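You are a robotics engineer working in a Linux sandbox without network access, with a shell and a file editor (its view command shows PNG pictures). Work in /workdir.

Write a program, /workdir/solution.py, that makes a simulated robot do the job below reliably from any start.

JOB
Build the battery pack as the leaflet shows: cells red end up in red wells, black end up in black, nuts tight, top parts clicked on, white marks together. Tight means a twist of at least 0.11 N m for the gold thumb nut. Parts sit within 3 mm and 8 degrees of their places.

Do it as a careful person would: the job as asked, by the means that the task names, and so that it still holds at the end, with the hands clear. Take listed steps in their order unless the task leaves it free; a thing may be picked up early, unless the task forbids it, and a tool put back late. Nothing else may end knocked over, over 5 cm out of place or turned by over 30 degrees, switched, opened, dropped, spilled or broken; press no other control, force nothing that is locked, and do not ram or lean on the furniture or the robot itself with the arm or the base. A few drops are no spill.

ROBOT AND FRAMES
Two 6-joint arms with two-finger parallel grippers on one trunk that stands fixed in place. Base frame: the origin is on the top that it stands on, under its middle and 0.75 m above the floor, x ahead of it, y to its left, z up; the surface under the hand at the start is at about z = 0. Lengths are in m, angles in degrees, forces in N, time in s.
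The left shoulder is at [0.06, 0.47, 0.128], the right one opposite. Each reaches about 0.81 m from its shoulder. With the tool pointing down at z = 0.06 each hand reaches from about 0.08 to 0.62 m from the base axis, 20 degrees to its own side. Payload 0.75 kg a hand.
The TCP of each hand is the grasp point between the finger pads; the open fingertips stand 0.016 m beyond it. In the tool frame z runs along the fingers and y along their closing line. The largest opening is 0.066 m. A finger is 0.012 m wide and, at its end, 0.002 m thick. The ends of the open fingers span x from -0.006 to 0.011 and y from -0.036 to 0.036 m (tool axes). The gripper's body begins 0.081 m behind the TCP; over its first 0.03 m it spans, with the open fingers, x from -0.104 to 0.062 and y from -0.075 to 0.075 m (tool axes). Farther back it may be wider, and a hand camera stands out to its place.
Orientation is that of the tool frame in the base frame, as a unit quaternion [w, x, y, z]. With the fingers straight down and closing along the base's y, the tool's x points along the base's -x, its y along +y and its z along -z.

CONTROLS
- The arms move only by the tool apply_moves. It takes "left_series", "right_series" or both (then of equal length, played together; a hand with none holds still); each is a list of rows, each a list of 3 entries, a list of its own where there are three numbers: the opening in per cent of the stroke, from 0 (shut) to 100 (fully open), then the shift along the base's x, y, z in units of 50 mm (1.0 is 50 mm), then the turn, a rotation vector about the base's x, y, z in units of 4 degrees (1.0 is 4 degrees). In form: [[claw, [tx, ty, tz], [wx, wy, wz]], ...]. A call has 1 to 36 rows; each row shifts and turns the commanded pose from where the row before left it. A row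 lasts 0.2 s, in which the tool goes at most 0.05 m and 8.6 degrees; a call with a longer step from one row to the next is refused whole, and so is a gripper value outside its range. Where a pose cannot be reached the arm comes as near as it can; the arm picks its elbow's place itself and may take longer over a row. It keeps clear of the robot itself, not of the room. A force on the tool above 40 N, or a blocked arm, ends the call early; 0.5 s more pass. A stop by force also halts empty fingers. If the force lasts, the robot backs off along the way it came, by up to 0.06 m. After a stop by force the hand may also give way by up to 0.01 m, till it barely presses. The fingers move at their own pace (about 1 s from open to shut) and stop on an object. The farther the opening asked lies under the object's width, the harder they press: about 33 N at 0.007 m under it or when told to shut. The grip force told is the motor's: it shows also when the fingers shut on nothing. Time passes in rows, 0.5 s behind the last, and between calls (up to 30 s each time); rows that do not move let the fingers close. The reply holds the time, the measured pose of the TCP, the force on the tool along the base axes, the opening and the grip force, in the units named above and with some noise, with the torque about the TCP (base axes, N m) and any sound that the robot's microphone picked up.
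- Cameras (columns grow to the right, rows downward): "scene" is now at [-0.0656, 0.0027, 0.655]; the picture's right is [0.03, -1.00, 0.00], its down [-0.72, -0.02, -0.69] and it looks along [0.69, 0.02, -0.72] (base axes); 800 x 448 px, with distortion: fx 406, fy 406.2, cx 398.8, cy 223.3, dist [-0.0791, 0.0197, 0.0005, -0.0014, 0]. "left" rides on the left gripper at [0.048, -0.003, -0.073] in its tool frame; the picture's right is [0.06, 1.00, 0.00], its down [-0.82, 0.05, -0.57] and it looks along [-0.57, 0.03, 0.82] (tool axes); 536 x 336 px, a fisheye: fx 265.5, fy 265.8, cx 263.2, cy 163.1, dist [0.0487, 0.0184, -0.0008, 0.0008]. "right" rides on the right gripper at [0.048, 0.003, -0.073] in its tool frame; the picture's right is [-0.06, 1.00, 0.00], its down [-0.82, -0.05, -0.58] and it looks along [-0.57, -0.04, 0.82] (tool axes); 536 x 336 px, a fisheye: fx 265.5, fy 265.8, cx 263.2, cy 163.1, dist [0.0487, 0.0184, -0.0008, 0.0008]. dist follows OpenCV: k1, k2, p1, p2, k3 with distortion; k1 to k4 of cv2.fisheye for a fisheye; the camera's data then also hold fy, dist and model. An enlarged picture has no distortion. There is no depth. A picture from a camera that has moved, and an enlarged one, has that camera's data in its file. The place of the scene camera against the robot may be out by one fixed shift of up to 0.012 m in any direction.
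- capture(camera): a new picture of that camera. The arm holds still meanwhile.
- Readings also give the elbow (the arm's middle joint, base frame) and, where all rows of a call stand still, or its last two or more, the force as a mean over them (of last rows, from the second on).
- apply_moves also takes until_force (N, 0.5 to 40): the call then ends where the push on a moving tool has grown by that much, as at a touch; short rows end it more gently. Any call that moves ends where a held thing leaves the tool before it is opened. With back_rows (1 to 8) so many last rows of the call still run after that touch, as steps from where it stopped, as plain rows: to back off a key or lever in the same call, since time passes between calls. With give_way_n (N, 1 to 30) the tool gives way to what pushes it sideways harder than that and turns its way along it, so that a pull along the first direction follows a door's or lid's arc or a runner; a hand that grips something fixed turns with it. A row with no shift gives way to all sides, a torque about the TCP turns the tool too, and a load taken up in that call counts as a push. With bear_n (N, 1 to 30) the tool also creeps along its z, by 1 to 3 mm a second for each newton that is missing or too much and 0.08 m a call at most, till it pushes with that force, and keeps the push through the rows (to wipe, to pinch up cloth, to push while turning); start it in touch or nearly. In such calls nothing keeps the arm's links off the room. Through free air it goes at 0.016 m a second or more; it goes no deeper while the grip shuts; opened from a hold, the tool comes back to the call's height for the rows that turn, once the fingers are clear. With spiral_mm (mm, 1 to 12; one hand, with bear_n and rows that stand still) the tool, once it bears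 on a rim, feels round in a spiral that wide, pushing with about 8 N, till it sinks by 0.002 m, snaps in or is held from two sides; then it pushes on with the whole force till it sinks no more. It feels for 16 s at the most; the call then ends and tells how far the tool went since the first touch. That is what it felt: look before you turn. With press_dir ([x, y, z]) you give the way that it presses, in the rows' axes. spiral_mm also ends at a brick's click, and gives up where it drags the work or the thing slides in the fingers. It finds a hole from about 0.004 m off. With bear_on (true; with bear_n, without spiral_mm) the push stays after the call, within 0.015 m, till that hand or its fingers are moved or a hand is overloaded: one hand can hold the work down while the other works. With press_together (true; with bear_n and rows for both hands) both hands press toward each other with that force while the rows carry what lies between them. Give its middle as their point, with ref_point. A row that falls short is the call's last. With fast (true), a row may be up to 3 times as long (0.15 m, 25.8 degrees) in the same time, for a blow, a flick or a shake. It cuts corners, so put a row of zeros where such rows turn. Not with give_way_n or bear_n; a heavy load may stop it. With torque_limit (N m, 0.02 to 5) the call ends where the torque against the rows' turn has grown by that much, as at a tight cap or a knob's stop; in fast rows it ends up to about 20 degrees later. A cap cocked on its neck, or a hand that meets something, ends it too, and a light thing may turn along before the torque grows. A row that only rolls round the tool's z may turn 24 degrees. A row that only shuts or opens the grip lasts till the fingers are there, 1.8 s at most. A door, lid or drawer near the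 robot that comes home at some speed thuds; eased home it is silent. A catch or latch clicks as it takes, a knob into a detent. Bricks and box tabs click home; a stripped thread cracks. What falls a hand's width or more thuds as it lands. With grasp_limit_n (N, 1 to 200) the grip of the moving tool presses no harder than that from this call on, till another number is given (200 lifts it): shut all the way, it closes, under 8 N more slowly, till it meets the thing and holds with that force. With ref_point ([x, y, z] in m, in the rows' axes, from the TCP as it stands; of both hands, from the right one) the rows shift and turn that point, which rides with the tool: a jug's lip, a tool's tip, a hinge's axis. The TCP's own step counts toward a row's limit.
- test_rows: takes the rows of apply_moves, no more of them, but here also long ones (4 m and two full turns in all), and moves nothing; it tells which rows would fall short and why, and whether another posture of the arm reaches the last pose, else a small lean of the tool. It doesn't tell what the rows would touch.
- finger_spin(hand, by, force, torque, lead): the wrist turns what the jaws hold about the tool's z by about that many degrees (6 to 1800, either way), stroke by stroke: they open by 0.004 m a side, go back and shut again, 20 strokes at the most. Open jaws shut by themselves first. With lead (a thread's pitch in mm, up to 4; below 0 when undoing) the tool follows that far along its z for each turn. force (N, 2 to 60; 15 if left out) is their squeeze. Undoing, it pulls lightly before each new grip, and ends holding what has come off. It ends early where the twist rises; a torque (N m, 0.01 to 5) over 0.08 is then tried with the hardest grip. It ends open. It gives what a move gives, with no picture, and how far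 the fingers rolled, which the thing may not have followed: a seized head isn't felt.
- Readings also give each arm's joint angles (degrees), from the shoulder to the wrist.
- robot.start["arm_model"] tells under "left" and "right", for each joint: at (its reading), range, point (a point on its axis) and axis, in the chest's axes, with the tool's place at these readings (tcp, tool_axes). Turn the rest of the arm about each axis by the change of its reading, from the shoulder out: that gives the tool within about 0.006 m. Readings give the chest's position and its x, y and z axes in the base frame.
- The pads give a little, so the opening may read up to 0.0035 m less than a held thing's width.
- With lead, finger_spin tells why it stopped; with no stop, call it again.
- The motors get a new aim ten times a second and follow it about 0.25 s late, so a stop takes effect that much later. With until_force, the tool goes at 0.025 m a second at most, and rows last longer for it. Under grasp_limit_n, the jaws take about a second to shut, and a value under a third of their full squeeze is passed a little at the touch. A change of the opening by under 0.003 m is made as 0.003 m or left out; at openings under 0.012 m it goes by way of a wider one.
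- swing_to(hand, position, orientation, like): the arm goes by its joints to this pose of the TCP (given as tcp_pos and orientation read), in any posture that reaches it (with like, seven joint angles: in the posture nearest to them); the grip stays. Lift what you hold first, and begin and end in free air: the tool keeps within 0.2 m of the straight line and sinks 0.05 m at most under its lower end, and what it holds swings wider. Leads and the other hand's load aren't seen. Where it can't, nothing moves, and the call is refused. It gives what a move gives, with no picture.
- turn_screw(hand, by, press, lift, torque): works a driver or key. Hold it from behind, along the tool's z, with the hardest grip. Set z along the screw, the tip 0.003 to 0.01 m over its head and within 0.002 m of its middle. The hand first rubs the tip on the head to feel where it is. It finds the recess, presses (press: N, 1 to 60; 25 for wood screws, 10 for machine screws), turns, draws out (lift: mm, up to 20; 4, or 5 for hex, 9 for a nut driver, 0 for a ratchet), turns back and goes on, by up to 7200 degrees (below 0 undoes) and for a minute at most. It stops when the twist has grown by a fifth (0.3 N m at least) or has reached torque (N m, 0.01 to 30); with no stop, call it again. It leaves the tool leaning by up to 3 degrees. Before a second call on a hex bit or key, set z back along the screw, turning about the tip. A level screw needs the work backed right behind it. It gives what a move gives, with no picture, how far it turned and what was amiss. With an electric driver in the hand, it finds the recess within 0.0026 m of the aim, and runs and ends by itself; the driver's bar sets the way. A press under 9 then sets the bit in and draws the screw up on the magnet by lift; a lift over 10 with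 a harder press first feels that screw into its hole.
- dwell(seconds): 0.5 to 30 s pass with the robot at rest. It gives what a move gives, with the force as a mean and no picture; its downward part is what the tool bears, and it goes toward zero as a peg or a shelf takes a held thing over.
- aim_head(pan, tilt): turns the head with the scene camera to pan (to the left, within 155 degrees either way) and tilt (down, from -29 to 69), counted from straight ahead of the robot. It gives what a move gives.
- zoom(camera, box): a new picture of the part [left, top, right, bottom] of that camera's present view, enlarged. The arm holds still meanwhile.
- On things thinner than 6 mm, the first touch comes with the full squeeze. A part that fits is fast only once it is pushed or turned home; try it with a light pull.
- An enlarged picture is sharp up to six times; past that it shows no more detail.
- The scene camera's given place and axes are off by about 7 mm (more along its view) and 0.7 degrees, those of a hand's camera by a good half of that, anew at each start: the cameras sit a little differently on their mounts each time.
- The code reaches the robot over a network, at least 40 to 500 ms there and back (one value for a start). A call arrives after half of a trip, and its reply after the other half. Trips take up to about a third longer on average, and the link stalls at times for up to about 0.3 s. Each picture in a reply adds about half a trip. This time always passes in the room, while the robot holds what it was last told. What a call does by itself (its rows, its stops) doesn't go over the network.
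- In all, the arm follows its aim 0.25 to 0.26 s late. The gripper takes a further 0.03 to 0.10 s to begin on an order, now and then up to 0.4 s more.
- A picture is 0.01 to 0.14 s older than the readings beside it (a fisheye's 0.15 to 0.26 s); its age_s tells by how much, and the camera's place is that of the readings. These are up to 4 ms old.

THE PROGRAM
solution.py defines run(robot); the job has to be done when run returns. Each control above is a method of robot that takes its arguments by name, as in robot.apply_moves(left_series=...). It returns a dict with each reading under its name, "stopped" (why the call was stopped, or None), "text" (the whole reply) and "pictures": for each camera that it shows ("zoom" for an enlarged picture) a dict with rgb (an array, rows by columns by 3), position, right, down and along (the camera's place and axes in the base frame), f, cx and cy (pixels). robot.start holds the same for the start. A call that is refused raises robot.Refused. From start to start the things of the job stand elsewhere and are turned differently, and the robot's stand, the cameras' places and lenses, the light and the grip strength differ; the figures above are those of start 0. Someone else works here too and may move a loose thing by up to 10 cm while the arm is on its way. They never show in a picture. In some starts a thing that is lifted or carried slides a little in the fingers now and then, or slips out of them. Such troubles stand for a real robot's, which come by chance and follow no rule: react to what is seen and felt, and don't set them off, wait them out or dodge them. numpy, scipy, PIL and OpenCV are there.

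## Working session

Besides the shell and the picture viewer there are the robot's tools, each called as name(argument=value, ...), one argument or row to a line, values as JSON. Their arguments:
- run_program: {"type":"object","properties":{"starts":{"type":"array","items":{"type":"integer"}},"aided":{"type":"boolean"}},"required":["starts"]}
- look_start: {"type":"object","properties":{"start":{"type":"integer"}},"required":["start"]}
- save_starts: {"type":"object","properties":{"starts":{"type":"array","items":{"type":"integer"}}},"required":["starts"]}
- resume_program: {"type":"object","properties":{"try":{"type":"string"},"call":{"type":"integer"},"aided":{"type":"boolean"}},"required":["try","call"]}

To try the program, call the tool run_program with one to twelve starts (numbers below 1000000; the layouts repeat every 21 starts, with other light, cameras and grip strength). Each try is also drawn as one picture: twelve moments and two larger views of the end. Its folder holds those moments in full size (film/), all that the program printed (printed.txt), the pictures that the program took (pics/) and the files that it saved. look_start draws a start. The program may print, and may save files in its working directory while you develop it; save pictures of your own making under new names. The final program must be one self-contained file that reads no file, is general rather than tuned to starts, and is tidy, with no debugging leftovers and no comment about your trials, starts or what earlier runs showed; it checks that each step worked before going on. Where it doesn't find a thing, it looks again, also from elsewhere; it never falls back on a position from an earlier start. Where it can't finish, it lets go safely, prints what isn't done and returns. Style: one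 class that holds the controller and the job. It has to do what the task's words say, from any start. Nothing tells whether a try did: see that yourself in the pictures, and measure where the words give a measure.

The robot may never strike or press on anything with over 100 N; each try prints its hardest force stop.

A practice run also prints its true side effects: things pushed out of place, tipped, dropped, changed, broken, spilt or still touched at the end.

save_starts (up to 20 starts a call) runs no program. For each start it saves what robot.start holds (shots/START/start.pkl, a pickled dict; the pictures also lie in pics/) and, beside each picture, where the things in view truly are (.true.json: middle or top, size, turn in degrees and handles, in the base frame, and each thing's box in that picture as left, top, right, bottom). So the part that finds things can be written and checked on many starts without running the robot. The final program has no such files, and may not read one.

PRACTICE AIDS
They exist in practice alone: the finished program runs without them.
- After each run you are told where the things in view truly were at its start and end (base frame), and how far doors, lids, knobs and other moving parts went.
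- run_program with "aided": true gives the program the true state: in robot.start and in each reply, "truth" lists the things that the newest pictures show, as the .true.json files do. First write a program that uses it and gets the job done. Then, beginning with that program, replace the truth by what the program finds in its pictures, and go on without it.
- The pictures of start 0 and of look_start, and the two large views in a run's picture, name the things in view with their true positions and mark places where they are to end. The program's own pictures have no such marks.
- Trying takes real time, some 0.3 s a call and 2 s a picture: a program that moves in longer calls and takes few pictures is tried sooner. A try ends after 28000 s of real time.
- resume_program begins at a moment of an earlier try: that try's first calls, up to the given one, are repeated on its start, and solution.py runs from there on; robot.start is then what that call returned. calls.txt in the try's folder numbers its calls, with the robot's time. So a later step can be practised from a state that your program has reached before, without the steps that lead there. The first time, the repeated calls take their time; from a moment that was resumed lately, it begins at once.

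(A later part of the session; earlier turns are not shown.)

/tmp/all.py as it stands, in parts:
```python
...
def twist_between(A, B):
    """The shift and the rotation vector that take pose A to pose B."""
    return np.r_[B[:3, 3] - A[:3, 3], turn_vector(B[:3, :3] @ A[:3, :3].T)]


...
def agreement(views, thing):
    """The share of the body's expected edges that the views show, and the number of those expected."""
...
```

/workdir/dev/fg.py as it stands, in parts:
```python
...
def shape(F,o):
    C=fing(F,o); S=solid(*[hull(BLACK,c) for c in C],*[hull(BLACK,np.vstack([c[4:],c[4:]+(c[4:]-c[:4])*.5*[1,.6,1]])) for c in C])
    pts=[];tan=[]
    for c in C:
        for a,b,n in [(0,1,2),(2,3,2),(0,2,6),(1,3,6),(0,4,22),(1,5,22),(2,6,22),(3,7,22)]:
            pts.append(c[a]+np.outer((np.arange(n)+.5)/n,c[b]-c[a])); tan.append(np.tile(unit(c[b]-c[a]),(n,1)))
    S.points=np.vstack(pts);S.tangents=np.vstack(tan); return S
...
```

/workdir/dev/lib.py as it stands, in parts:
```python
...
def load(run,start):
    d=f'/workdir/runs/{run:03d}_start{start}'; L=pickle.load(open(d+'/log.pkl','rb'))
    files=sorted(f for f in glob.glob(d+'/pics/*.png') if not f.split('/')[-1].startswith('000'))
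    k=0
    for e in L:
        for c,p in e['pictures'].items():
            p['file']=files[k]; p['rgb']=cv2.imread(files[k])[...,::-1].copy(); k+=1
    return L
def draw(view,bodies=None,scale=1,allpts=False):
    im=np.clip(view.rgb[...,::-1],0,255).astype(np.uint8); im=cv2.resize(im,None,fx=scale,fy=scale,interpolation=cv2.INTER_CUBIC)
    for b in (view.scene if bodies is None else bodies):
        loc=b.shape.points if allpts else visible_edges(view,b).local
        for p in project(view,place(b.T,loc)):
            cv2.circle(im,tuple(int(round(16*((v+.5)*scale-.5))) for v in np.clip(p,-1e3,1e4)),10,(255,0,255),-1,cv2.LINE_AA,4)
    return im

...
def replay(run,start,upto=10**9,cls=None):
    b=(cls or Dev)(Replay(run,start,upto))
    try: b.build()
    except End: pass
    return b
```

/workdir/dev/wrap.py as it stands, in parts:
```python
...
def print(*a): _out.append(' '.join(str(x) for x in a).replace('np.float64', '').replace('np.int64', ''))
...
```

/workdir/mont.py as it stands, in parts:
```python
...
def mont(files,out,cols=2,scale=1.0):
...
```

run_program(
  starts=[0,9],
)

```text
start 0: the program ran to its end; ended at 124 s after 85 calls; force stops 0; side effects: bp cell3 is still touched; picture: runs/014_start0/film.png
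truly, at the start (base frame, m): pack cell middle [0.525, -0.14, 0.038], turned 90.0 degrees; pack cell middle [0.525, -0.195, 0.038], turned 90.0 degrees; pack cell middle [0.476, -0.297, 0.038], turned 104.0 degrees; pack cell middle [0.386, -0.091, 0.038], turned 46.0 degrees; pack cell middle [0.428, -0.188, 0.038], turned 61.0 degrees; pack cell middle [0.422, -0.304, 0.038], turned 133.0 degrees; cell spacer frame middle [0.365, -0.22, 0.022], turned 90.0 degrees; cell link middle [0.466, 0.213, 0.016], turned -84.0 degrees; cell link middle [0.58, 0.068, 0.015], turned -112.0 degrees; cell link middle [0.471, 0.395, 0.016], turned 162.0 degrees; pack cover middle [0.36, 0.28, 0.025], turned 90.0 degrees; gold thumb nut middle [0.495, -0.339, 0.012], turned -142.0 degrees; gold thumb nut middle [0.363, 0.41, 0.012], turned 16.0 degrees; balance module middle [0.363, 0.063, 0.011], turned 92.0 degrees; green plug-in fuse middle [0.522, 0.32, 0.01], turned 157.0 degrees; yellow dust cap middle [0.519, 0.414, 0.013], turned 89.0 degrees
truly, at the end (base frame, m): pack cell middle [0.525, -0.14, 0.038], turned 90.0 degrees; pack cell middle [0.525, -0.195, 0.038], turned 90.0 degrees; pack cell middle [0.476, -0.297, 0.038], turned 104.0 degrees; pack cell middle [0.354, -0.321, 0.063], turned 97.0 degrees; pack cell middle [0.428, -0.188, 0.038], turned 61.0 degrees; pack cell middle [0.422, -0.304, 0.038], turned 133.0 degrees; cell spacer frame middle [0.365, -0.22, 0.022], turned 90.0 degrees; cell link middle [0.466, 0.213, 0.016], turned -84.0 degrees; cell link middle [0.58, 0.068, 0.015], turned -112.0 degrees; cell link middle [0.471, 0.395, 0.016], turned 162.0 degrees; pack cover middle [0.36, 0.28, 0.025], turned 90.0 degrees; gold thumb nut middle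 [0.495, -0.339, 0.012], turned -142.0 degrees; gold thumb nut middle [0.363, 0.41, 0.012], turned 16.0 degrees; balance module middle [0.363, 0.063, 0.011], turned 92.0 degrees; green plug-in fuse middle [0.522, 0.32, 0.01], turned 157.0 degrees; yellow dust cap middle [0.519, 0.414, 0.013], turned 89.0 degrees

start 9: the program ran to its end; ended at 752 s after 617 calls; force stops 0; side effects: none; picture: runs/014_start9/film.png
truly, at the start (base frame, m): pack cell middle [0.575, -0.14, 0.038], turned 90.0 degrees; pack cell middle [0.575, -0.195, 0.038], turned 90.0 degrees; pack cell middle [0.564, -0.327, 0.038], turned 12.0 degrees; pack cell middle [0.387, 0.059, 0.038], turned -54.0 degrees; pack cell middle [0.515, -0.195, 0.038], turned 90.0 degrees; pack cell middle [0.521, -0.29, 0.038], turned -177.0 degrees; cell spacer frame middle [0.415, -0.22, 0.022], turned 90.0 degrees; cell link middle [0.433, 0.195, 0.016], turned -119.0 degrees; cell link middle [0.416, 0.261, 0.016], turned -71.0 degrees; cell link middle [0.512, 0.426, 0.016], turned 82.0 degrees; pack cover middle [0.432, 0.43, 0.019], turned -94.0 degrees; gold thumb nut middle [0.639, -0.41, 0.007], turned 20.0 degrees; balance module middle [0.561, 0.199, 0.011], turned -84.0 degrees; green plug-in fuse middle [0.585, 0.43, 0.011], turned 32.0 degrees; yellow dust cap middle [0.592, 0.342, 0.013], turned 6.0 degrees; battery pack leaflet middle [0.224, 0.09, 0.133], turned 90.0 degrees
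truly, at the end (base frame, m): pack cell middle [0.47, -0.009, 0.05], turned 60.0 degrees; pack cell middle [0.502, 0.03, 0.05], turned -42.0 degrees; pack cell middle [0.469, 0.067, 0.05], turned 105.0 degrees; pack cell middle [0.469, 0.029, 0.05], turned -167.0 degrees; cell spacer frame middle [0.486, 0.03, 0.066], turned 91.0 degrees; cell link middle [0.486, -0.008, 0.087], turned -90.0 degrees; cell link middle [0.486, 0.03, 0.087], turned -88.0 degrees; cell link middle [0.485, 0.068, 0.087], turned 91.0 degrees; pack cover middle [0.487, 0.028, 0.106], turned 91.0 degrees; gold thumb nut middle [0.639, -0.41, 0.007], turned 20.0 degrees; gold thumb nut middle [0.58, 0.469, 0.007], turned -166.0 degrees; balance module middle [0.561, 0.199, 0.011], turned -84.0 degrees; green plug-in fuse middle [0.585, 0.43, 0.011], turned 32.0 degrees; yellow dust cap middle [0.592, 0.342, 0.013], turned 6.0 degrees; cell holder middle [0.486, 0.029, 0.058], turned 91.0 degrees; battery kit tray middle [0.49, 0.03, 0.01], turned 90.0 degrees
```

```bash
cd /workdir; cat runs/014_start0/dev.txt | cut -c1-260 | tail -n +9; grep -v " look \| cal" runs/014_start9/dev.txt | cut -c1-200
```

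```text
61 ===== 0 a cell in a red well cpu 18
64 plan 7.4 [('right', 35, 18, [37, 37, 73, 36, 77, 74]), ('right', 35, 18, [48, 43, 60, 21, 47, 142])]
67   look r [-0.32  0.39  0.37  0.03  0.19  0.11] ('cell', (0.4), [-1.47, 0.25, 2.17, -0.03, -0.27, -0.0])
72   look r [ 0.14 -0.05 -0.19 -0.03  0.11  0.07] ('cell', (0.42), [0.2, -0.05, 0.24, -0.16, -0.53, 0.0])
81   look r [-0.08  1.86 -0.33  1.11 -0.53 -0.6 ] ('cell', (0.15), [-2.82, -3.67, 0.83, 3.44, -1.02, 1.98])
Trying again, as the cell has slipped.
85   look r [ 0.99  0.7   0.28 -0.08  0.04 -0.05] ('cell', (0.03), [-1.38, -0.21, -0.18, 0.64, -0.84, 0.46])
eback (most recent call last):
  File "solution.py", line 1581, in fill
    self.bring(target)
    ~~~~~~~~~~^^^^^^^^
  File "solution.py", line 1558, in bring
    self.insert(last.arm, target)
    ~~~~~~~~~~~^^^^^^^^^^^^^^^^^^
  File "solution.py", line 1493, in insert
    look(2)
    ~~~~^^^
  File "solution.py", line 1477, in look
    self.look_at_held(arm, seat(), doubt=doubt, host=host)
    ~~~~~~~~~~~~~~~~~^^^^^^^^^^^^^^^^^^^^^^^^^^^^^^^^^^^^^
  File "solution.py", line 1411, in look_at_held
    raise RuntimeError(f'the {part.kind.name} has slipped')
RuntimeError: the cell has slipped

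During handling of the above exception, another exception occurred:

Traceback (most recent call last):
  File "solution.py", line 1659, in run
    try: b.build()
         ~~~~~~~^^
  File "solution.py", line 1654, in build
    if not s.filled(target): s.fill(target)
                             ~~~~~~^^^^^^^^
  File "solution.py", line 1649, in fill
    super().fill(target)
    ~~~~~~~~~~~~^^^^^^^^
  File "solution.py", line 1586, in fill
    self.recover()
    ~~~~~~~~~~~~^^
  File "solution.py", line 1573, in recover
    self.lay_down(arm, self.resting_poses(part, part.kind.rests))
    ~~~~~~~~~~~~~^^^^^^^^^^^^^^^^^^^^^^^^^^^^^^^^^^^^^^^^^^^^^^^^
  File "solution.py", line 1439, in lay_down
    self.look_at_held(arm)
    ~~~~~~~~~~~~~~~~~^^^^^
  File "solution.py", line 1411, in look_at_held
    raise RuntimeError(f'the {part.kind.name} has slipped')
RuntimeError: the cell has slipped

calls 85 cpu 27
53 ===== 0 a cell in a red well cpu 14
56 plan 8.6 [('left', 35, 18, [-45, 21, 100, -32, 32, 52]), ('left', 35, 18, [-41, 37, 69, -17, 41, 28])]
69     looked [ 2.17  0.89 47.29] [ 0.33 -1.07  0.27] F [-13.3, 11.6, -2.2] open 17.0
75     looked [-0.54  0.66 18.14] [-0.08  0.61 -1.34] F [-1.9, 0.2, 2.5] open 17.0
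79     feel [-0.6  -0.28 12.07] [-0.08  0.46 -2.21] F [1.8, -2.3, 3.9] open 17.0
80     feel [-0.34  0.02 11.18] [-0.1   0.43 -2.26] F [2.9, -2.7, 3.8] open 17.0
82     looked [-0.33 -0.01 10.41] [-0.06  0.5  -2.27] F [2.9, -2.7, 3.8] open 17.0
83     down [ 1.06 -2.04  0.6 ] [-0.42 -0.08  0.23] F [8.8, -5.5, 8.5] open 17.0
84     bear [-0.17 -0.65  1.41  0.24  0.16 -0.18] [4.8, -4.1, 15.8]
85     pushed [ 0.27 -0.41  0.18] [0.2  0.23 0.05] F [-4.9, 3.6, 5.2] open 17.0
89   miss [0.51 0.28 0.94] holder [-0.04 -0.03  0.01]
89 ===== 1 a cell in a red well cpu 18
92 plan 8.7 [('right', 40, 18, [22, 24, 97, 46, 36, -70]), ('right', 40, 18, [47, 50, 48, 24, 48, -38])]
111     looked [ 0.93 -1.58 49.04] [-0.3  -0.52 -0.06] F [-14.8, -16.6, -3.8] open 16.9
115     looked [ 1.7   0.97 19.66] [ 0.29 -0.17  0.33] F [-4.1, -3.6, 3.2] open 16.9
119     feel [ 0.78  0.51 11.91] [ 0.27  0.18 -0.05] F [2.9, 3.5, 4.0] open 16.9
121     looked [ 0.27  0.32 11.34] [0.26 0.49 0.67] F [2.9, 3.5, 4.0] open 16.9
122     down [0.69 0.62 1.98] [-0.06 -0.18  0.25] F [1.4, 1.7, 3.9] open 16.9
123     bear [-0.12 -0.04  1.33 -0.37 -0.01  0.38] [-3.6, -5.1, 10.8]
124     pushed [ 0.4   0.35 -0.06] [-0.25 -0.18  0.32] F [-5.3, -7.8, 2.8] open 16.9
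128   miss [0.25 0.15 0.48] holder [ 2.12  2.59 -1.35]
128 ===== 2 a cell in a red well cpu 23
131 plan 8.9 [('right', 34, 18, [29, 36, 73, 16, 39, -26]), ('right', 35, 18, [55, 42, 61, -28, 53, 54])]
146     looked [ 1.24 -0.93 50.49] [-0.3   0.02 -0.37] F [-8.8, -16.0, -2.4] open 17.0
151     looked [ 0.72  0.43 20.52] [ 0.05 -0.2  -0.3 ] F [-1.5, -2.1, 3.1] open 17.0
155     feel [ 0.5   0.21 12.02] [ 0.18  0.2  -0.69] F [-0.2, 0.9, 4.4] open 17.0
156     feel [-0.41  0.33 10.67] [ 0.04  0.2  -0.63] F [-0.1, -0.5, 3.2] open 17.0
158     looked [ 0.84  0.37 10.98] [ 0.01  0.21 -0.68] F [-0.1, -0.5, 3.2] open 17.0
159     down [-0.37  0.53 -0.35] [-0.18  0.01  0.09] F [2.7, 4.2, 5.7] open 17.0
160     bear [-0.3   0.1   0.88 -0.15  0.04 -0.37] [-1.8, -3.7, 13.0]
161     pushed [-0.2   0.42 -0.15] [-0.36 -0.06  0.28] F [0.7, 2.6, 4.5] open 16.9
165   miss [1.17 0.25 2.21] holder [ 2.28  2.62 -1.28]
165 ===== 3 a cell in a black well cpu 28
168 plan 17.2 [('right', 34, 18, [23, 31, 82, 22, 37, -36]), ('right', 56, 18, [34, 29, 65, 50, 52, 96]), ('left', 56, 18, [-34, 27, 69, -51, 50, -95]), ('left', 35, 18, [-34, 36, 71, -30, 50, 57])]
206     looked [ 1.12  1.18 44.75] [ 0.4  -0.61 -0.89] F [-3.9, 3.1, 0.9] open 17.0
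210     looked [ 0.32 -0.81 20.24] [-0.46 -0.1  -0.  ] F [2.1, -1.3, 2.8] open 17.0
214     feel [-0.55 -1.25 12.55] [-0.05 -0.03  0.16] F [-3.2, 3.5, 2.2] open 17.0
215     feel [-0.67  0.39 11.39] [ 0.38 -0.   -0.19] F [-10.1, 7.5, 0.3] open 17.0
217     looked [-0.32  0.16 10.86] [ 0.23 -0.07 -0.26] F [-10.1, 7.5, 0.3] open 17.0
218     down [ 0.63 -0.61  0.31] [-0.03 -0.09 -0.06] F [2.1, -1.6, 5.3] open 17.0
219     bear [ 0.3  -0.36  0.53 -0.2   0.03 -0.1 ] [7.0, -5.5, 15.7]
220     pushed [ 0.22 -0.4  -0.46] [-0.21  0.14  0.2 ] F [-6.8, 5.2, 3.9] open 17.0
224   miss [ 0.65 -0.96  0.39] holder [ 2.33  2.57 -1.29]
224 ===== 4 a cell in a black well cpu 40
227 plan 18.0 [('right', 34, 18, [2, 37, 73, 36, 72, 80]), ('right', 56, 18, [59, 37, 60, -17, 28, 2]), ('left', 55, 18, [-20, 34, 65, -54, 93, 103]), ('left', 35, 18, [-41, 46, 54, -25, 54, -134])]
272     looked [ 0.16 -0.64 44.71] [ 0.06 -0.17 -3.21] F [-16.4, 14.4, -2.4] open 17.0
278     looked [ 1.05 -0.2  21.56] [ 0.17 -0.46  0.95] F [20.1, -18.1, -0.6] open 17.0
282     feel [ 0.04 -0.47 11.42] [-0.25 -0.29  2.19] F [16.7, -13.9, 0.1] open 17.0
284     looked [ 0.35 -0.46 11.41] [ 0.11 -0.79  2.31] F [16.7, -13.9, 0.1] open 17.0
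285     down [ 1.29 -1.54 10.98] [-0.81 -0.82  0.16] F [-14.0, 12.5, 3.1] open 17.0
286     bear [-0.68  1.8   0.63  0.16  0.23 -0.4 ] [-7.3, 6.4, 6.7]
287     pushed [-0.25  1.62 -0.24] [-0.03  0.31 -0.16] F [-5.0, 5.1, 1.3] open 17.0
291   miss [ 0.98 -0.82  2.69] holder [ 2.07  2.61 -1.34]
291 ===== 5 a cell in a black well cpu 55
294 plan 15.4 [('right', 35, 18, [7, 36, 75, 35, 77, 72]), ('right', 56, 18, [59, 37, 60, -17, 28, 2]), ('left', 55, 18, [-20, 35, 65, -54, 93, -76]), ('left', 35, 18, [-43, 32, 78, -18, 37, 30])]
333     looked [-0.38  0.13 45.35] [ 0.3  -0.1  -0.36] F [3.9, -3.5, 3.5] open 17.0
339     looked [-0.89  0.54 16.19] [-0.3   0.62 -0.06] F [-12.5, 9.2, -1.3] open 17.0
343     feel [-2.03  1.1  12.29] [-0.14  0.7  -1.36] F [-11.9, 9.8, -0.1] open 17.0
344     feel [ 0.55 -0.31 11.99] [-0.76 -0.14 -2.7 ] F [-7.0, 4.8, 1.1] open 17.0
346     looked [ 0.9  -0.77 11.5 ] [-1.15 -0.3  -2.77] F [-7.0, 4.8, 1.1] open 17.0
347     down [ 0.07 -3.48  2.25] [-0.63 -0.15 -0.07] F [2.8, -1.3, 3.3] open 17.0
348     bear [-1.2  -1.93  0.93 -0.3   0.01 -0.19] [2.2, -3.0, 14.1]
349     pushed [-0.55 -1.68 -0.29] [-0.43  0.15  0.03] F [1.9, -1.2, 5.5] open 17.0
353   miss [ 0.14 -0.5   1.14] holder [ 2.29  2.61 -1.34]
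353 ===== 6 the spacer frame cpu 63
356 plan 9.5 [('right', 40, 59, [12, 19, 115, 54, 51, 65]), ('right', 40, 59, [37, 45, 59, 38, 55, 113])]
374     looked [ 0.75 -0.66 67.93] [-3.38 -0.3  -4.16] F [-13.4, -9.6, -2.9] open 57.6
380     looked [-1.01  0.93 43.35] [-0.19  0.93  0.07] F [-10.0, -7.9, -1.7] open 57.6
384     feel [ 0.42 -0.53 36.05] [-0.21  1.3   0.1 ] F [-5.3, -3.0, 2.6] open 57.6
385     feel [ 0.59 -1.59 31.04] [-0.6   2.12  0.03] F [-14.4, -9.9, -1.8] open 57.6
387     looked [-0.56  0.03 31.42] [-0.31  2.21 -0.06] F [-14.4, -9.9, -1.8] open 57.6
393     looked [-0.07  0.58 30.58] [ 0.   -0.34 -0.13] F [16.7, 10.4, -1.3] open 57.6
397     feel [ 1.44 -0.73 22.65] [ 0.55 -1.27 -0.22] F [12.6, 5.4, 0.9] open 57.6
398     feel [ 1.44 -0.9  20.89] [ 0.53 -1.36 -0.46] F [15.1, 8.1, -0.4] open 57.6
399     feel [ 0.99 -0.93 18.8 ] [ 0.69 -1.68 -0.19] F [12.8, 6.1, -1.3] open 57.6
401     looked [-0.04  0.65 19.05] [ 0.67 -1.52 -0.13] F [12.8, 6.1, -1.3] open 57.6
402     down [0.43 0.25 0.4 ] [ 0.29 -0.04 -0.21] F [-13.0, -13.2, 1.4] open 57.6
403     bear [ 0.13  0.2   0.88  0.2   0.23 -0.19] [-9.0, -10.6, 7.7]
404     pushed [0.27 0.31 0.05] [ 0.23  0.4  -0.18] F [-13.9, -13.0, 0.8] open 57.6
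408   miss [ 0.51 -0.28  0.29] holder [ 0.37  3.67 -1.94]
408 ===== 7 a link cpu 69
411 plan 9.8 [('left', 38, 32, [-20, 34, 88, -40, 71, -62]), ('left', 40, 32, [-38, 45, 53, -37, 61, -113])]
432     looked [-0.82 -0.36 39.24] [ 3.92 -0.67 -1.47] F [-14.7, 13.1, -2.7] open 32.8
436     looked [-0.15 -0.57 13.08] [-0.17  0.5  -0.03] F [19.9, -15.3, -0.6] open 32.8
438     feel [-0.03  0.59  2.69] [-0.52 -0.03  0.37] F [19.7, -14.5, -2.2] open 32.8
440     looked [0.23 0.54 2.72] [-0.42 -0.02  0.51] F [19.7, -14.5, -2.2] open 32.8
441     down [0.35 0.82 3.5 ] [-0.59 -0.21  0.29] F [-15.3, 10.6, -1.4] open 32.8
442     bear [-0.82  2.02  1.84  0.01 -0.07 -0.41] [-8.4, 6.2, 7.1]
443     pushed [-0.78  0.39  1.7 ] [-0.17  0.03 -0.2 ] F [-6.2, 5.0, 0.1] open 32.8
447   miss [0.35 0.02 1.31] holder [ 0.22  3.71 -2.11]
447 ===== 8 a link cpu 74
450 plan 8.3 [('left', 35, 32, [-17, 12, 123, -54, 35, -82]), ('left', 35, 32, [-36, 41, 58, -32, 64, -113])]
466     looked [ 1.91  2.17 34.64] [ 1.09 -0.76  0.06] F [-15.1, 12.4, -3.1] open 32.8
472     looked [ 1.   -0.42 14.11] [-0.35  0.28 -0.27] F [-6.6, 5.6, 0.6] open 32.8
476     feel [-0.04  0.06  3.97] [ 0.11  1.28 -0.46] F [-12.7, 7.6, -1.2] open 32.8
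478     looked [-0.01 -0.07  3.86] [-0.01  1.36 -0.29] F [-12.7, 7.6, -1.2] open 32.8
479     down [ 0.93 -0.46 -0.19] [-0.29  0.15  0.21] F [16.7, -10.9, 3.1] open 32.8
480     bear [-0.1   0.69  0.84 -0.28  0.15  0.23] [12.5, -9.9, 10.0]
481     pushed [-0.01  0.57 -0.12] [-0.21  0.28  0.34] F [9.5, -5.7, 0.6] open 32.8
485   miss [ 0.42 -0.09  0.91] holder [ 0.31  3.67 -2.1 ]
485 ===== 9 a link cpu 77
488 plan 7.4 [('left', 28, 32, [7, 33, 86, -29, 72, -63]), ('left', 30, 32, [-34, 38, 62, -28, 66, -113])]
505     looked [-0.52  1.93 39.76] [ 0.9  -0.43 -0.46] F [-13.4, 8.2, -2.3] open 33.0
511     looked [-0.21  0.76 10.1 ] [ 0.03  0.43 -0.09] F [-10.5, 6.9, -0.6] open 33.0
513     feel [ 0.58 -0.65  7.03] [-0.65  0.27 -0.29] F [-1.7, 1.6, 3.9] open 33.0
514     feel [ 0.55 -0.43  7.  ] [-0.54  0.65  0.1 ] F [-12.7, 9.3, 1.6] open 33.0
515     feel [ 0.55 -0.43  6.9 ] [-0.54  0.65  0.1 ] F [1.7, -1.2, 7.4] open 33.0
516     feel [ 0.8  -0.29  6.85] [-0.72  0.62  0.03] F [7.0, -5.1, 8.8] open 33.0
517     feel [-0.34  0.07  7.06] [-0.97  0.88 -0.47] F [7.1, -5.0, 7.7] open 33.0
518     feel [-0.02  0.13  7.17] [-1.64  1.36  0.08] F [8.3, -6.6, 9.2] open 33.0
519     feel [-0.09  0.15  7.25] [-1.55  1.42 -0.03] F [-7.1, 5.1, 3.1] open 33.0
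520     feel [0.49 0.13 6.97] [-1.64  1.36  0.08] F [0.9, 0.6, 7.8] open 33.0
521     feel [0.87 0.05 6.96] [-1.64  1.15 -0.03] F [3.7, -2.4, 7.5] open 33.0
522     feel [-0.23  1.04  6.85] [-1.55  1.56 -0.07] F [-6.8, 5.2, 3.6] open 33.0
523     feel [-0.32  1.03  6.85] [-1.57  1.58  0.01] F [3.8, -2.9, 6.8] open 33.0
524     feel [-0.15  0.52  6.95] [-1.9   1.55 -0.06] F [-4.7, 3.5, 4.4] open 33.0
525     feel [ 0.86 -0.21  6.99] [-2.05  1.4  -0.02] F [-2.9, 2.2, 5.3] open 33.0
526     feel [ 2.24 -0.96  7.43] [-2.29  1.26  0.36] F [7.3, -4.0, 9.4] open 33.0
527     feel [ 1.14 -0.43  7.  ] [-2.15  1.29 -0.07] F [5.4, -3.1, 7.6] open 33.0
528     feel [0.09 0.74 7.11] [-1.88  1.62  0.17] F [0.4, 0.7, 5.8] open 33.0
530     looked [0.6  1.73 7.12] [-1.31  1.65 -0.11] F [0.4, 0.7, 5.8] open 33.0
536     looked [-0.03 -0.25 13.86] [ 0.3  -0.4  -0.26] F [0.2, -0.4, -6.3] open 33.0
540     feel [-0.04 -0.81  7.71] [-0.46 -1.13  0.58] F [14.1, -11.1, 2.3] open 33.0
541     feel [ 0.34 -0.88  7.89] [-0.47 -1.52  0.44] F [14.6, -10.9, 3.3] open 33.0
542     feel [-0.96 -0.35  7.74] [-0.28 -1.52 -0.15] F [6.4, -4.6, 0.9] open 33.0
543     feel [-0.4   0.23  7.68] [-0.13 -1.63  0.05] F [8.4, -6.4, 1.0] open 33.0
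544     feel [-0.3   0.33  7.78] [-0.13 -1.63  0.05] F [8.0, -6.6, 1.0] open 33.0
545     feel [-0.64  0.39  7.81] [ 0.05 -1.6   0.12] F [-5.2, 3.2, -2.4] open 33.0
546     feel [ 0.34 -0.34  8.16] [ 0.13 -2.03  0.07] F [6.4, -3.7, 0.7] open 33.0
547     feel [ 2.14 -0.64  8.68] [-0.04 -2.48  0.29] F [13.2, -8.7, 3.3] open 33.0
548     feel [1.16 0.1  8.25] [-0.03 -2.59  0.51] F [9.6, -7.4, 0.9] open 33.0
549     feel [0.43 0.29 8.34] [ 0.05 -2.4   0.28] F [8.7, -7.5, 0.6] open 33.0
550     feel [-0.71 -0.17  8.18] [-0.11 -2.25  0.24] F [13.7, -10.4, 3.8] open 33.0
551     feel [-0.7  -0.19  8.29] [-0.12 -2.32  0.01] F [12.3, -8.8, 2.8] open 33.0
552     feel [ 0.12 -0.99  8.39] [-0.53 -2.54  0.17] F [13.0, -8.5, 1.8] open 33.0
553     feel [ 0.8  -0.52  7.93] [-0.36 -2.47  0.4 ] F [4.1, -3.1, 0.1] open 33.0
554     feel [ 0.74 -0.18  7.89] [-0.28 -2.55  0.42] F [13.6, -10.8, 2.9] open 33.0
555     feel [-0.64  0.73  8.28] [-0.27 -2.55  0.43] F [15.5, -11.4, 2.7] open 33.0
557     looked [0.38 0.23 9.19] [-0.33 -2.31 -0.09] F [15.5, -11.4, 2.7] open 33.0
563     looked [ 2.28 -0.14 12.3 ] [ 0.5   0.28 -0.67] F [-12.7, 8.9, -1.5] open 33.0
567     feel [-1.02  0.94  2.58] [ 0.92  2.14 -0.54] F [-14.5, 10.7, -0.5] open 33.0
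569     looked [0.78 0.61 1.14] [ 0.73  1.85 -0.42] F [-14.5, 10.7, -0.5] open 33.0
570     down [ 1.48 -0.8   0.62] [-0.1  -0.16  0.03] F [14.7, -9.1, 2.5] open 33.0
571     bear [-0.6   0.63  1.8  -0.01 -0.08  0.03] [13.0, -9.8, 9.8]
572     pushed [-0.43  0.56  0.86] [ 0.06 -0.11  0.19] F [-3.6, 3.0, -2.2] open 33.0
576   miss [0.22 0.16 0.57] holder [-4.44 -0.6   0.7 ]
576 ===== 10 the cover cpu 83
579 plan 9.1 [('left', 36, 56, [-26, 24, 106, 36, 69, 49]), ('left', 40, 56, [-36, 38, 65, -38, 57, -111])]
599     looked [ 0.12 -0.64 46.13] [ 0.58 -1.03  0.47] F [-15.4, 11.5, -3.2] open 55.0
603     looked [ 0.45  0.02 20.72] [0.02 0.02 0.09] F [-1.8, 0.4, 3.2] open 55.0
607     feel [ 0.36 -0.29 13.37] [-0.21  0.26 -0.08] F [-1.2, 1.7, 3.3] open 55.0
608     feel [-0.44 -0.61 11.93] [-0.39  0.59 -0.11] F [-6.8, 3.8, 0.4] open 55.0
610     looked [-0.71 -0.99 11.92] [-0.29 -0.02 -0.04] F [-6.8, 3.8, 0.4] open 55.0
611     down [ 0.53 -0.32  2.58] [-0.3  -0.03 -0.01] F [0.5, -0.2, 6.6] open 55.0
612     bear [ 0.45 -0.41  3.47 -0.52  0.02 -0.02] [8.4, -3.3, 13.8]
613     pushed [ 0.54 -0.51  2.54] [-0.55 -0.08  0.11] F [0.2, 1.2, 5.7] open 55.0
617   miss [1.45 1.77 0.35] holder [-4.47 -0.67  0.74]
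calls 617 cpu 89
```

```bash
cd /workdir; head -9 runs/014_start0/dev.txt; grep -n "zoom" runs/014_start0/calls.txt | tail -18 | tr '\n' ';'; ls runs/014_start0/pics/*.png | tail -16 | xargs -n1 basename | tr '\n' ' '; python3 - <<'E'
import pickle,glob,sys
sys.path.append('/workdir'); from mont import mont
import cv2
exec(open('/workdir/dev/lib.py').read())
L=load(14,0)
ims=[(i+1,e['pictures']['zoom']['rgb'][...,::-1]) for i,e in enumerate(L) if 'zoom' in e['pictures']]
mont([im for n,im in ims if 56<=n<=60],'v/b.png',2)
mont([cv2.copyMakeBorder(im,0,536-im.shape[0],0,800-im.shape[1],0) for n,im in ims if n in (66,67,80,81)],'v/a.png',2)
E
```

```text
34   cal [-16.03   0.74   1.89  -1.14  -0.66   3.55] [-0.07 -0.16  0.15 -0.07 -0.   -0.08]
37   cal [ 0.61 -0.5   1.43 -0.06  0.04  0.06] [ 0.12 -0.06 -0.39 -0.01  0.02 -0.03]
40   cal [-0.77  0.47 -0.96  0.04 -0.16  0.1 ] [-0.13  0.06  0.49  0.03 -0.04  0.01]
41 calib left [ -0.22  -0.13  -0.09   1.52  -0.98  -4.06 -20.32   1.17   0.08] mount [ 1.36  1.12 -1.15  0.06  0.15 -0.77]
46   cal [-19.82 -11.87   8.93   3.2    4.04  -2.9 ] [-0.17  0.17 -1.76 -0.09 -0.12  0.21]
49   cal [ 2.44 -0.2  -0.8  -0.24 -0.07  0.04] [ 1.03 -0.17 -1.67 -0.23 -0.05  0.46]
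52   cal [-0.71  2.21 -1.3  -0.61 -0.03  0.29] [ 0.09  0.21 -0.18  0.04  0.    0.13]
53 calib right [ -0.22  -0.49   0.08   3.75  -0.22   2.43 -12.37 -16.08   1.76] mount [-4.84 -1.14  6.46 -0.22 -0.17  0.87]
61 ===== 0 a cell in a red well cpu 18
49:49 51.4 s zoom;51:51 55.2 s zoom;52:52 55.2 s zoom;56:56 75.2 s zoom;57:57 75.3 s zoom;58:58 75.4 s zoom;59:59 75.4 s zoom;62:62 86.4 s zoom;63:63 86.5 s zoom;64:64 86.6 s zoom;66:66 92.9 s zoom;67:67 93.0 s zoom;71:71 96.2 s zoom;72:72 96.3 s zoom;80:80 112.2 s zoom;81:81 112.2 s zoom;84:84 124.3 s zoom;85:85 124.4 s zoom;060_zoom.png 066_zoom.png 067_zoom.png 068_zoom.png 069_zoom.png 073_zoom.png 074_zoom.png 075_zoom.png 078_zoom.png 079_zoom.png 083_zoom.png 084_zoom.png 095_zoom.png 096_zoom.png 100_zoom.png 101_zoom.png (1072, 1072, 3)
(1072, 1600, 3)
```

View /workdir/v/a.png

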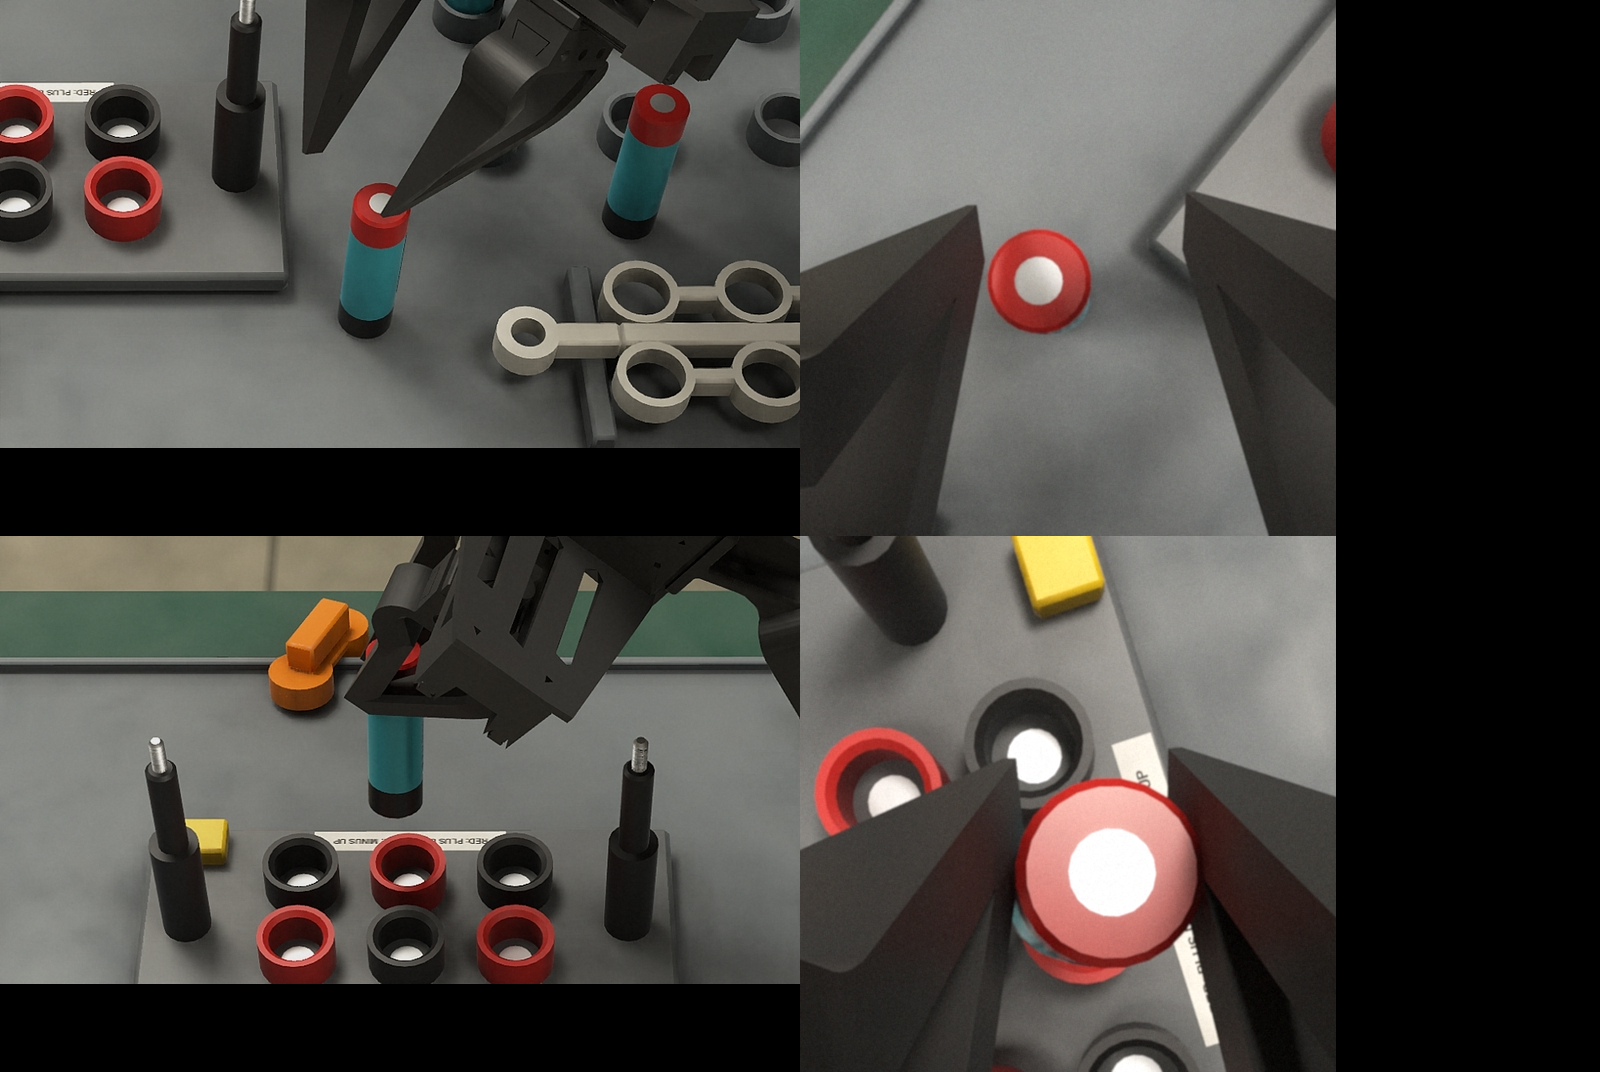

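View /workdir/v/b.png

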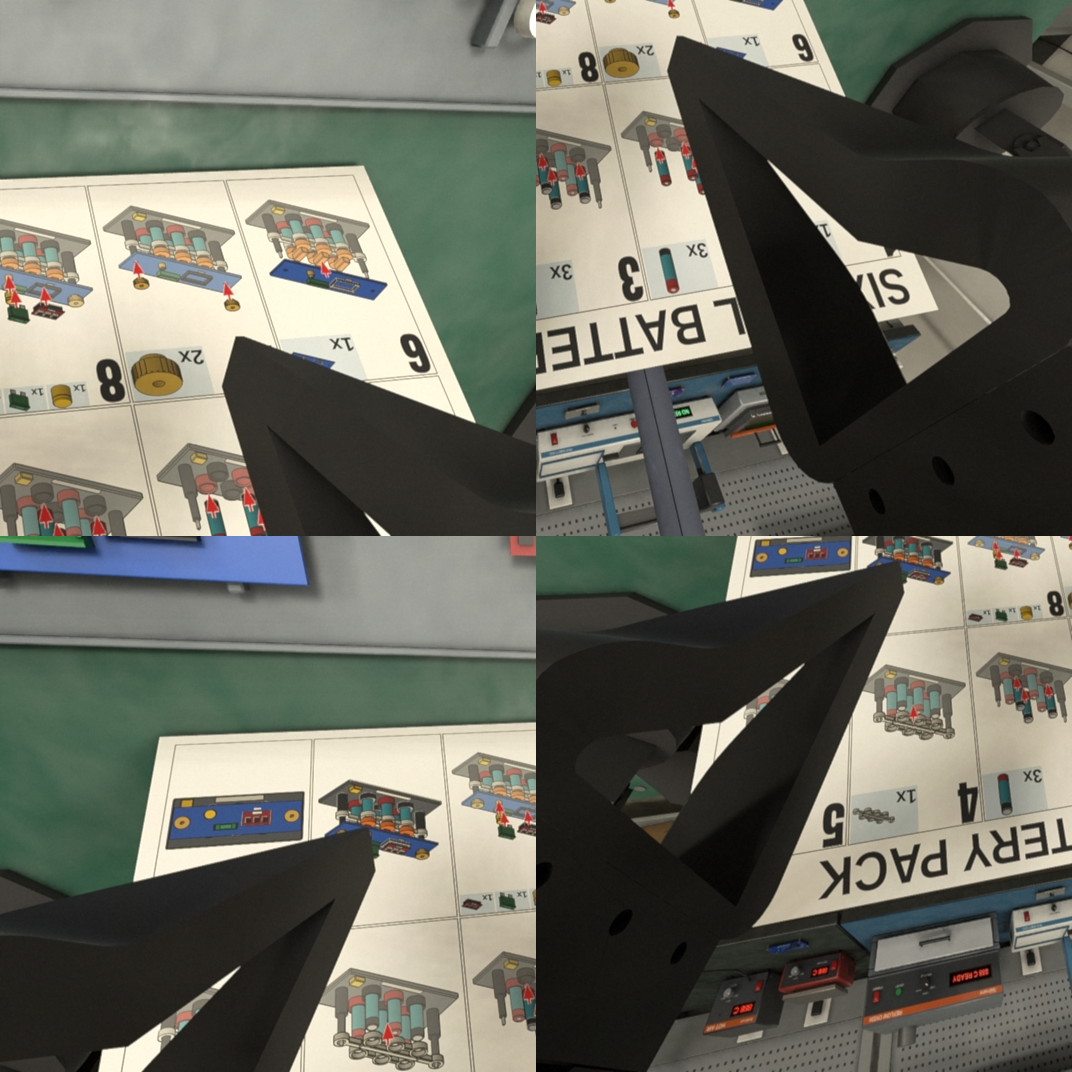

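```bash
cd /workdir; cat > dev/r3.py <<'E'
exec(open('/workdir/dev/lib.py').read())
run,st=map(int,sys.argv[1:3]); want=list(map(int,sys.argv[3:])); ims=[]
class D(Dev):
    def both_views(s,*a): s.V=super().both_views(*a); return s.V
    def hand_view(s,*a): s.H=super().hand_view(*a); return s.H
    def find_mount(s,arm):
        super().find_mount(arm)
        if s.n in want: ims.append(draw(s.H)); s.H.T=arm.T@arm.mount; ims[-1]=draw(s.H); __builtins__.print('mount',twist_between(arm.given_mount,arm.mount),[agreement([s.H],t) for t in arm.bodies[:2]])
    def learn(s,arm,free,view):
        if s.n in want: ims.extend(draw(x) for x in s.V); __builtins__.print(s.n,[[np.round(agreement([v],t),2).tolist() for t in arm.bodies[:2]+[s.holder]] for v in s.V])
        super().learn(arm,free,view)
b=replay(run,st,max(want),cls=D)
mont([cv2.copyMakeBorder(im,0,536-im.shape[0],0,800-im.shape[1],0) for im in ims],'v/a.png',2)
E
python3 dev/r3.py 14 0 43 46 49 52 | tail -6
```

```text
46   cal [-19.82 -11.87   8.93   3.2    4.04  -2.9 ] [-0.17  0.17 -1.76 -0.09 -0.12  0.21]
49 [[[0.2, 38.0], [0.0, 14.0], [0.8, 670.0]], [[0.82, 47.0], [0.42, 48.0], [0.72, 609.0]]]
49   cal [ 2.44 -0.2  -0.8  -0.24 -0.07  0.04] [ 1.03 -0.17 -1.67 -0.23 -0.05  0.46]
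52 [[[0.0, 0.0], [0.0, 0.0], [0.74, 316.0]], [[0.76, 48.0], [0.4, 45.0], [0.69, 564.0]]]
52   cal [-0.71  2.21 -1.3  -0.61 -0.03  0.29] [ 0.09  0.21 -0.18  0.04  0.    0.13]
(2144, 1600, 3)
```

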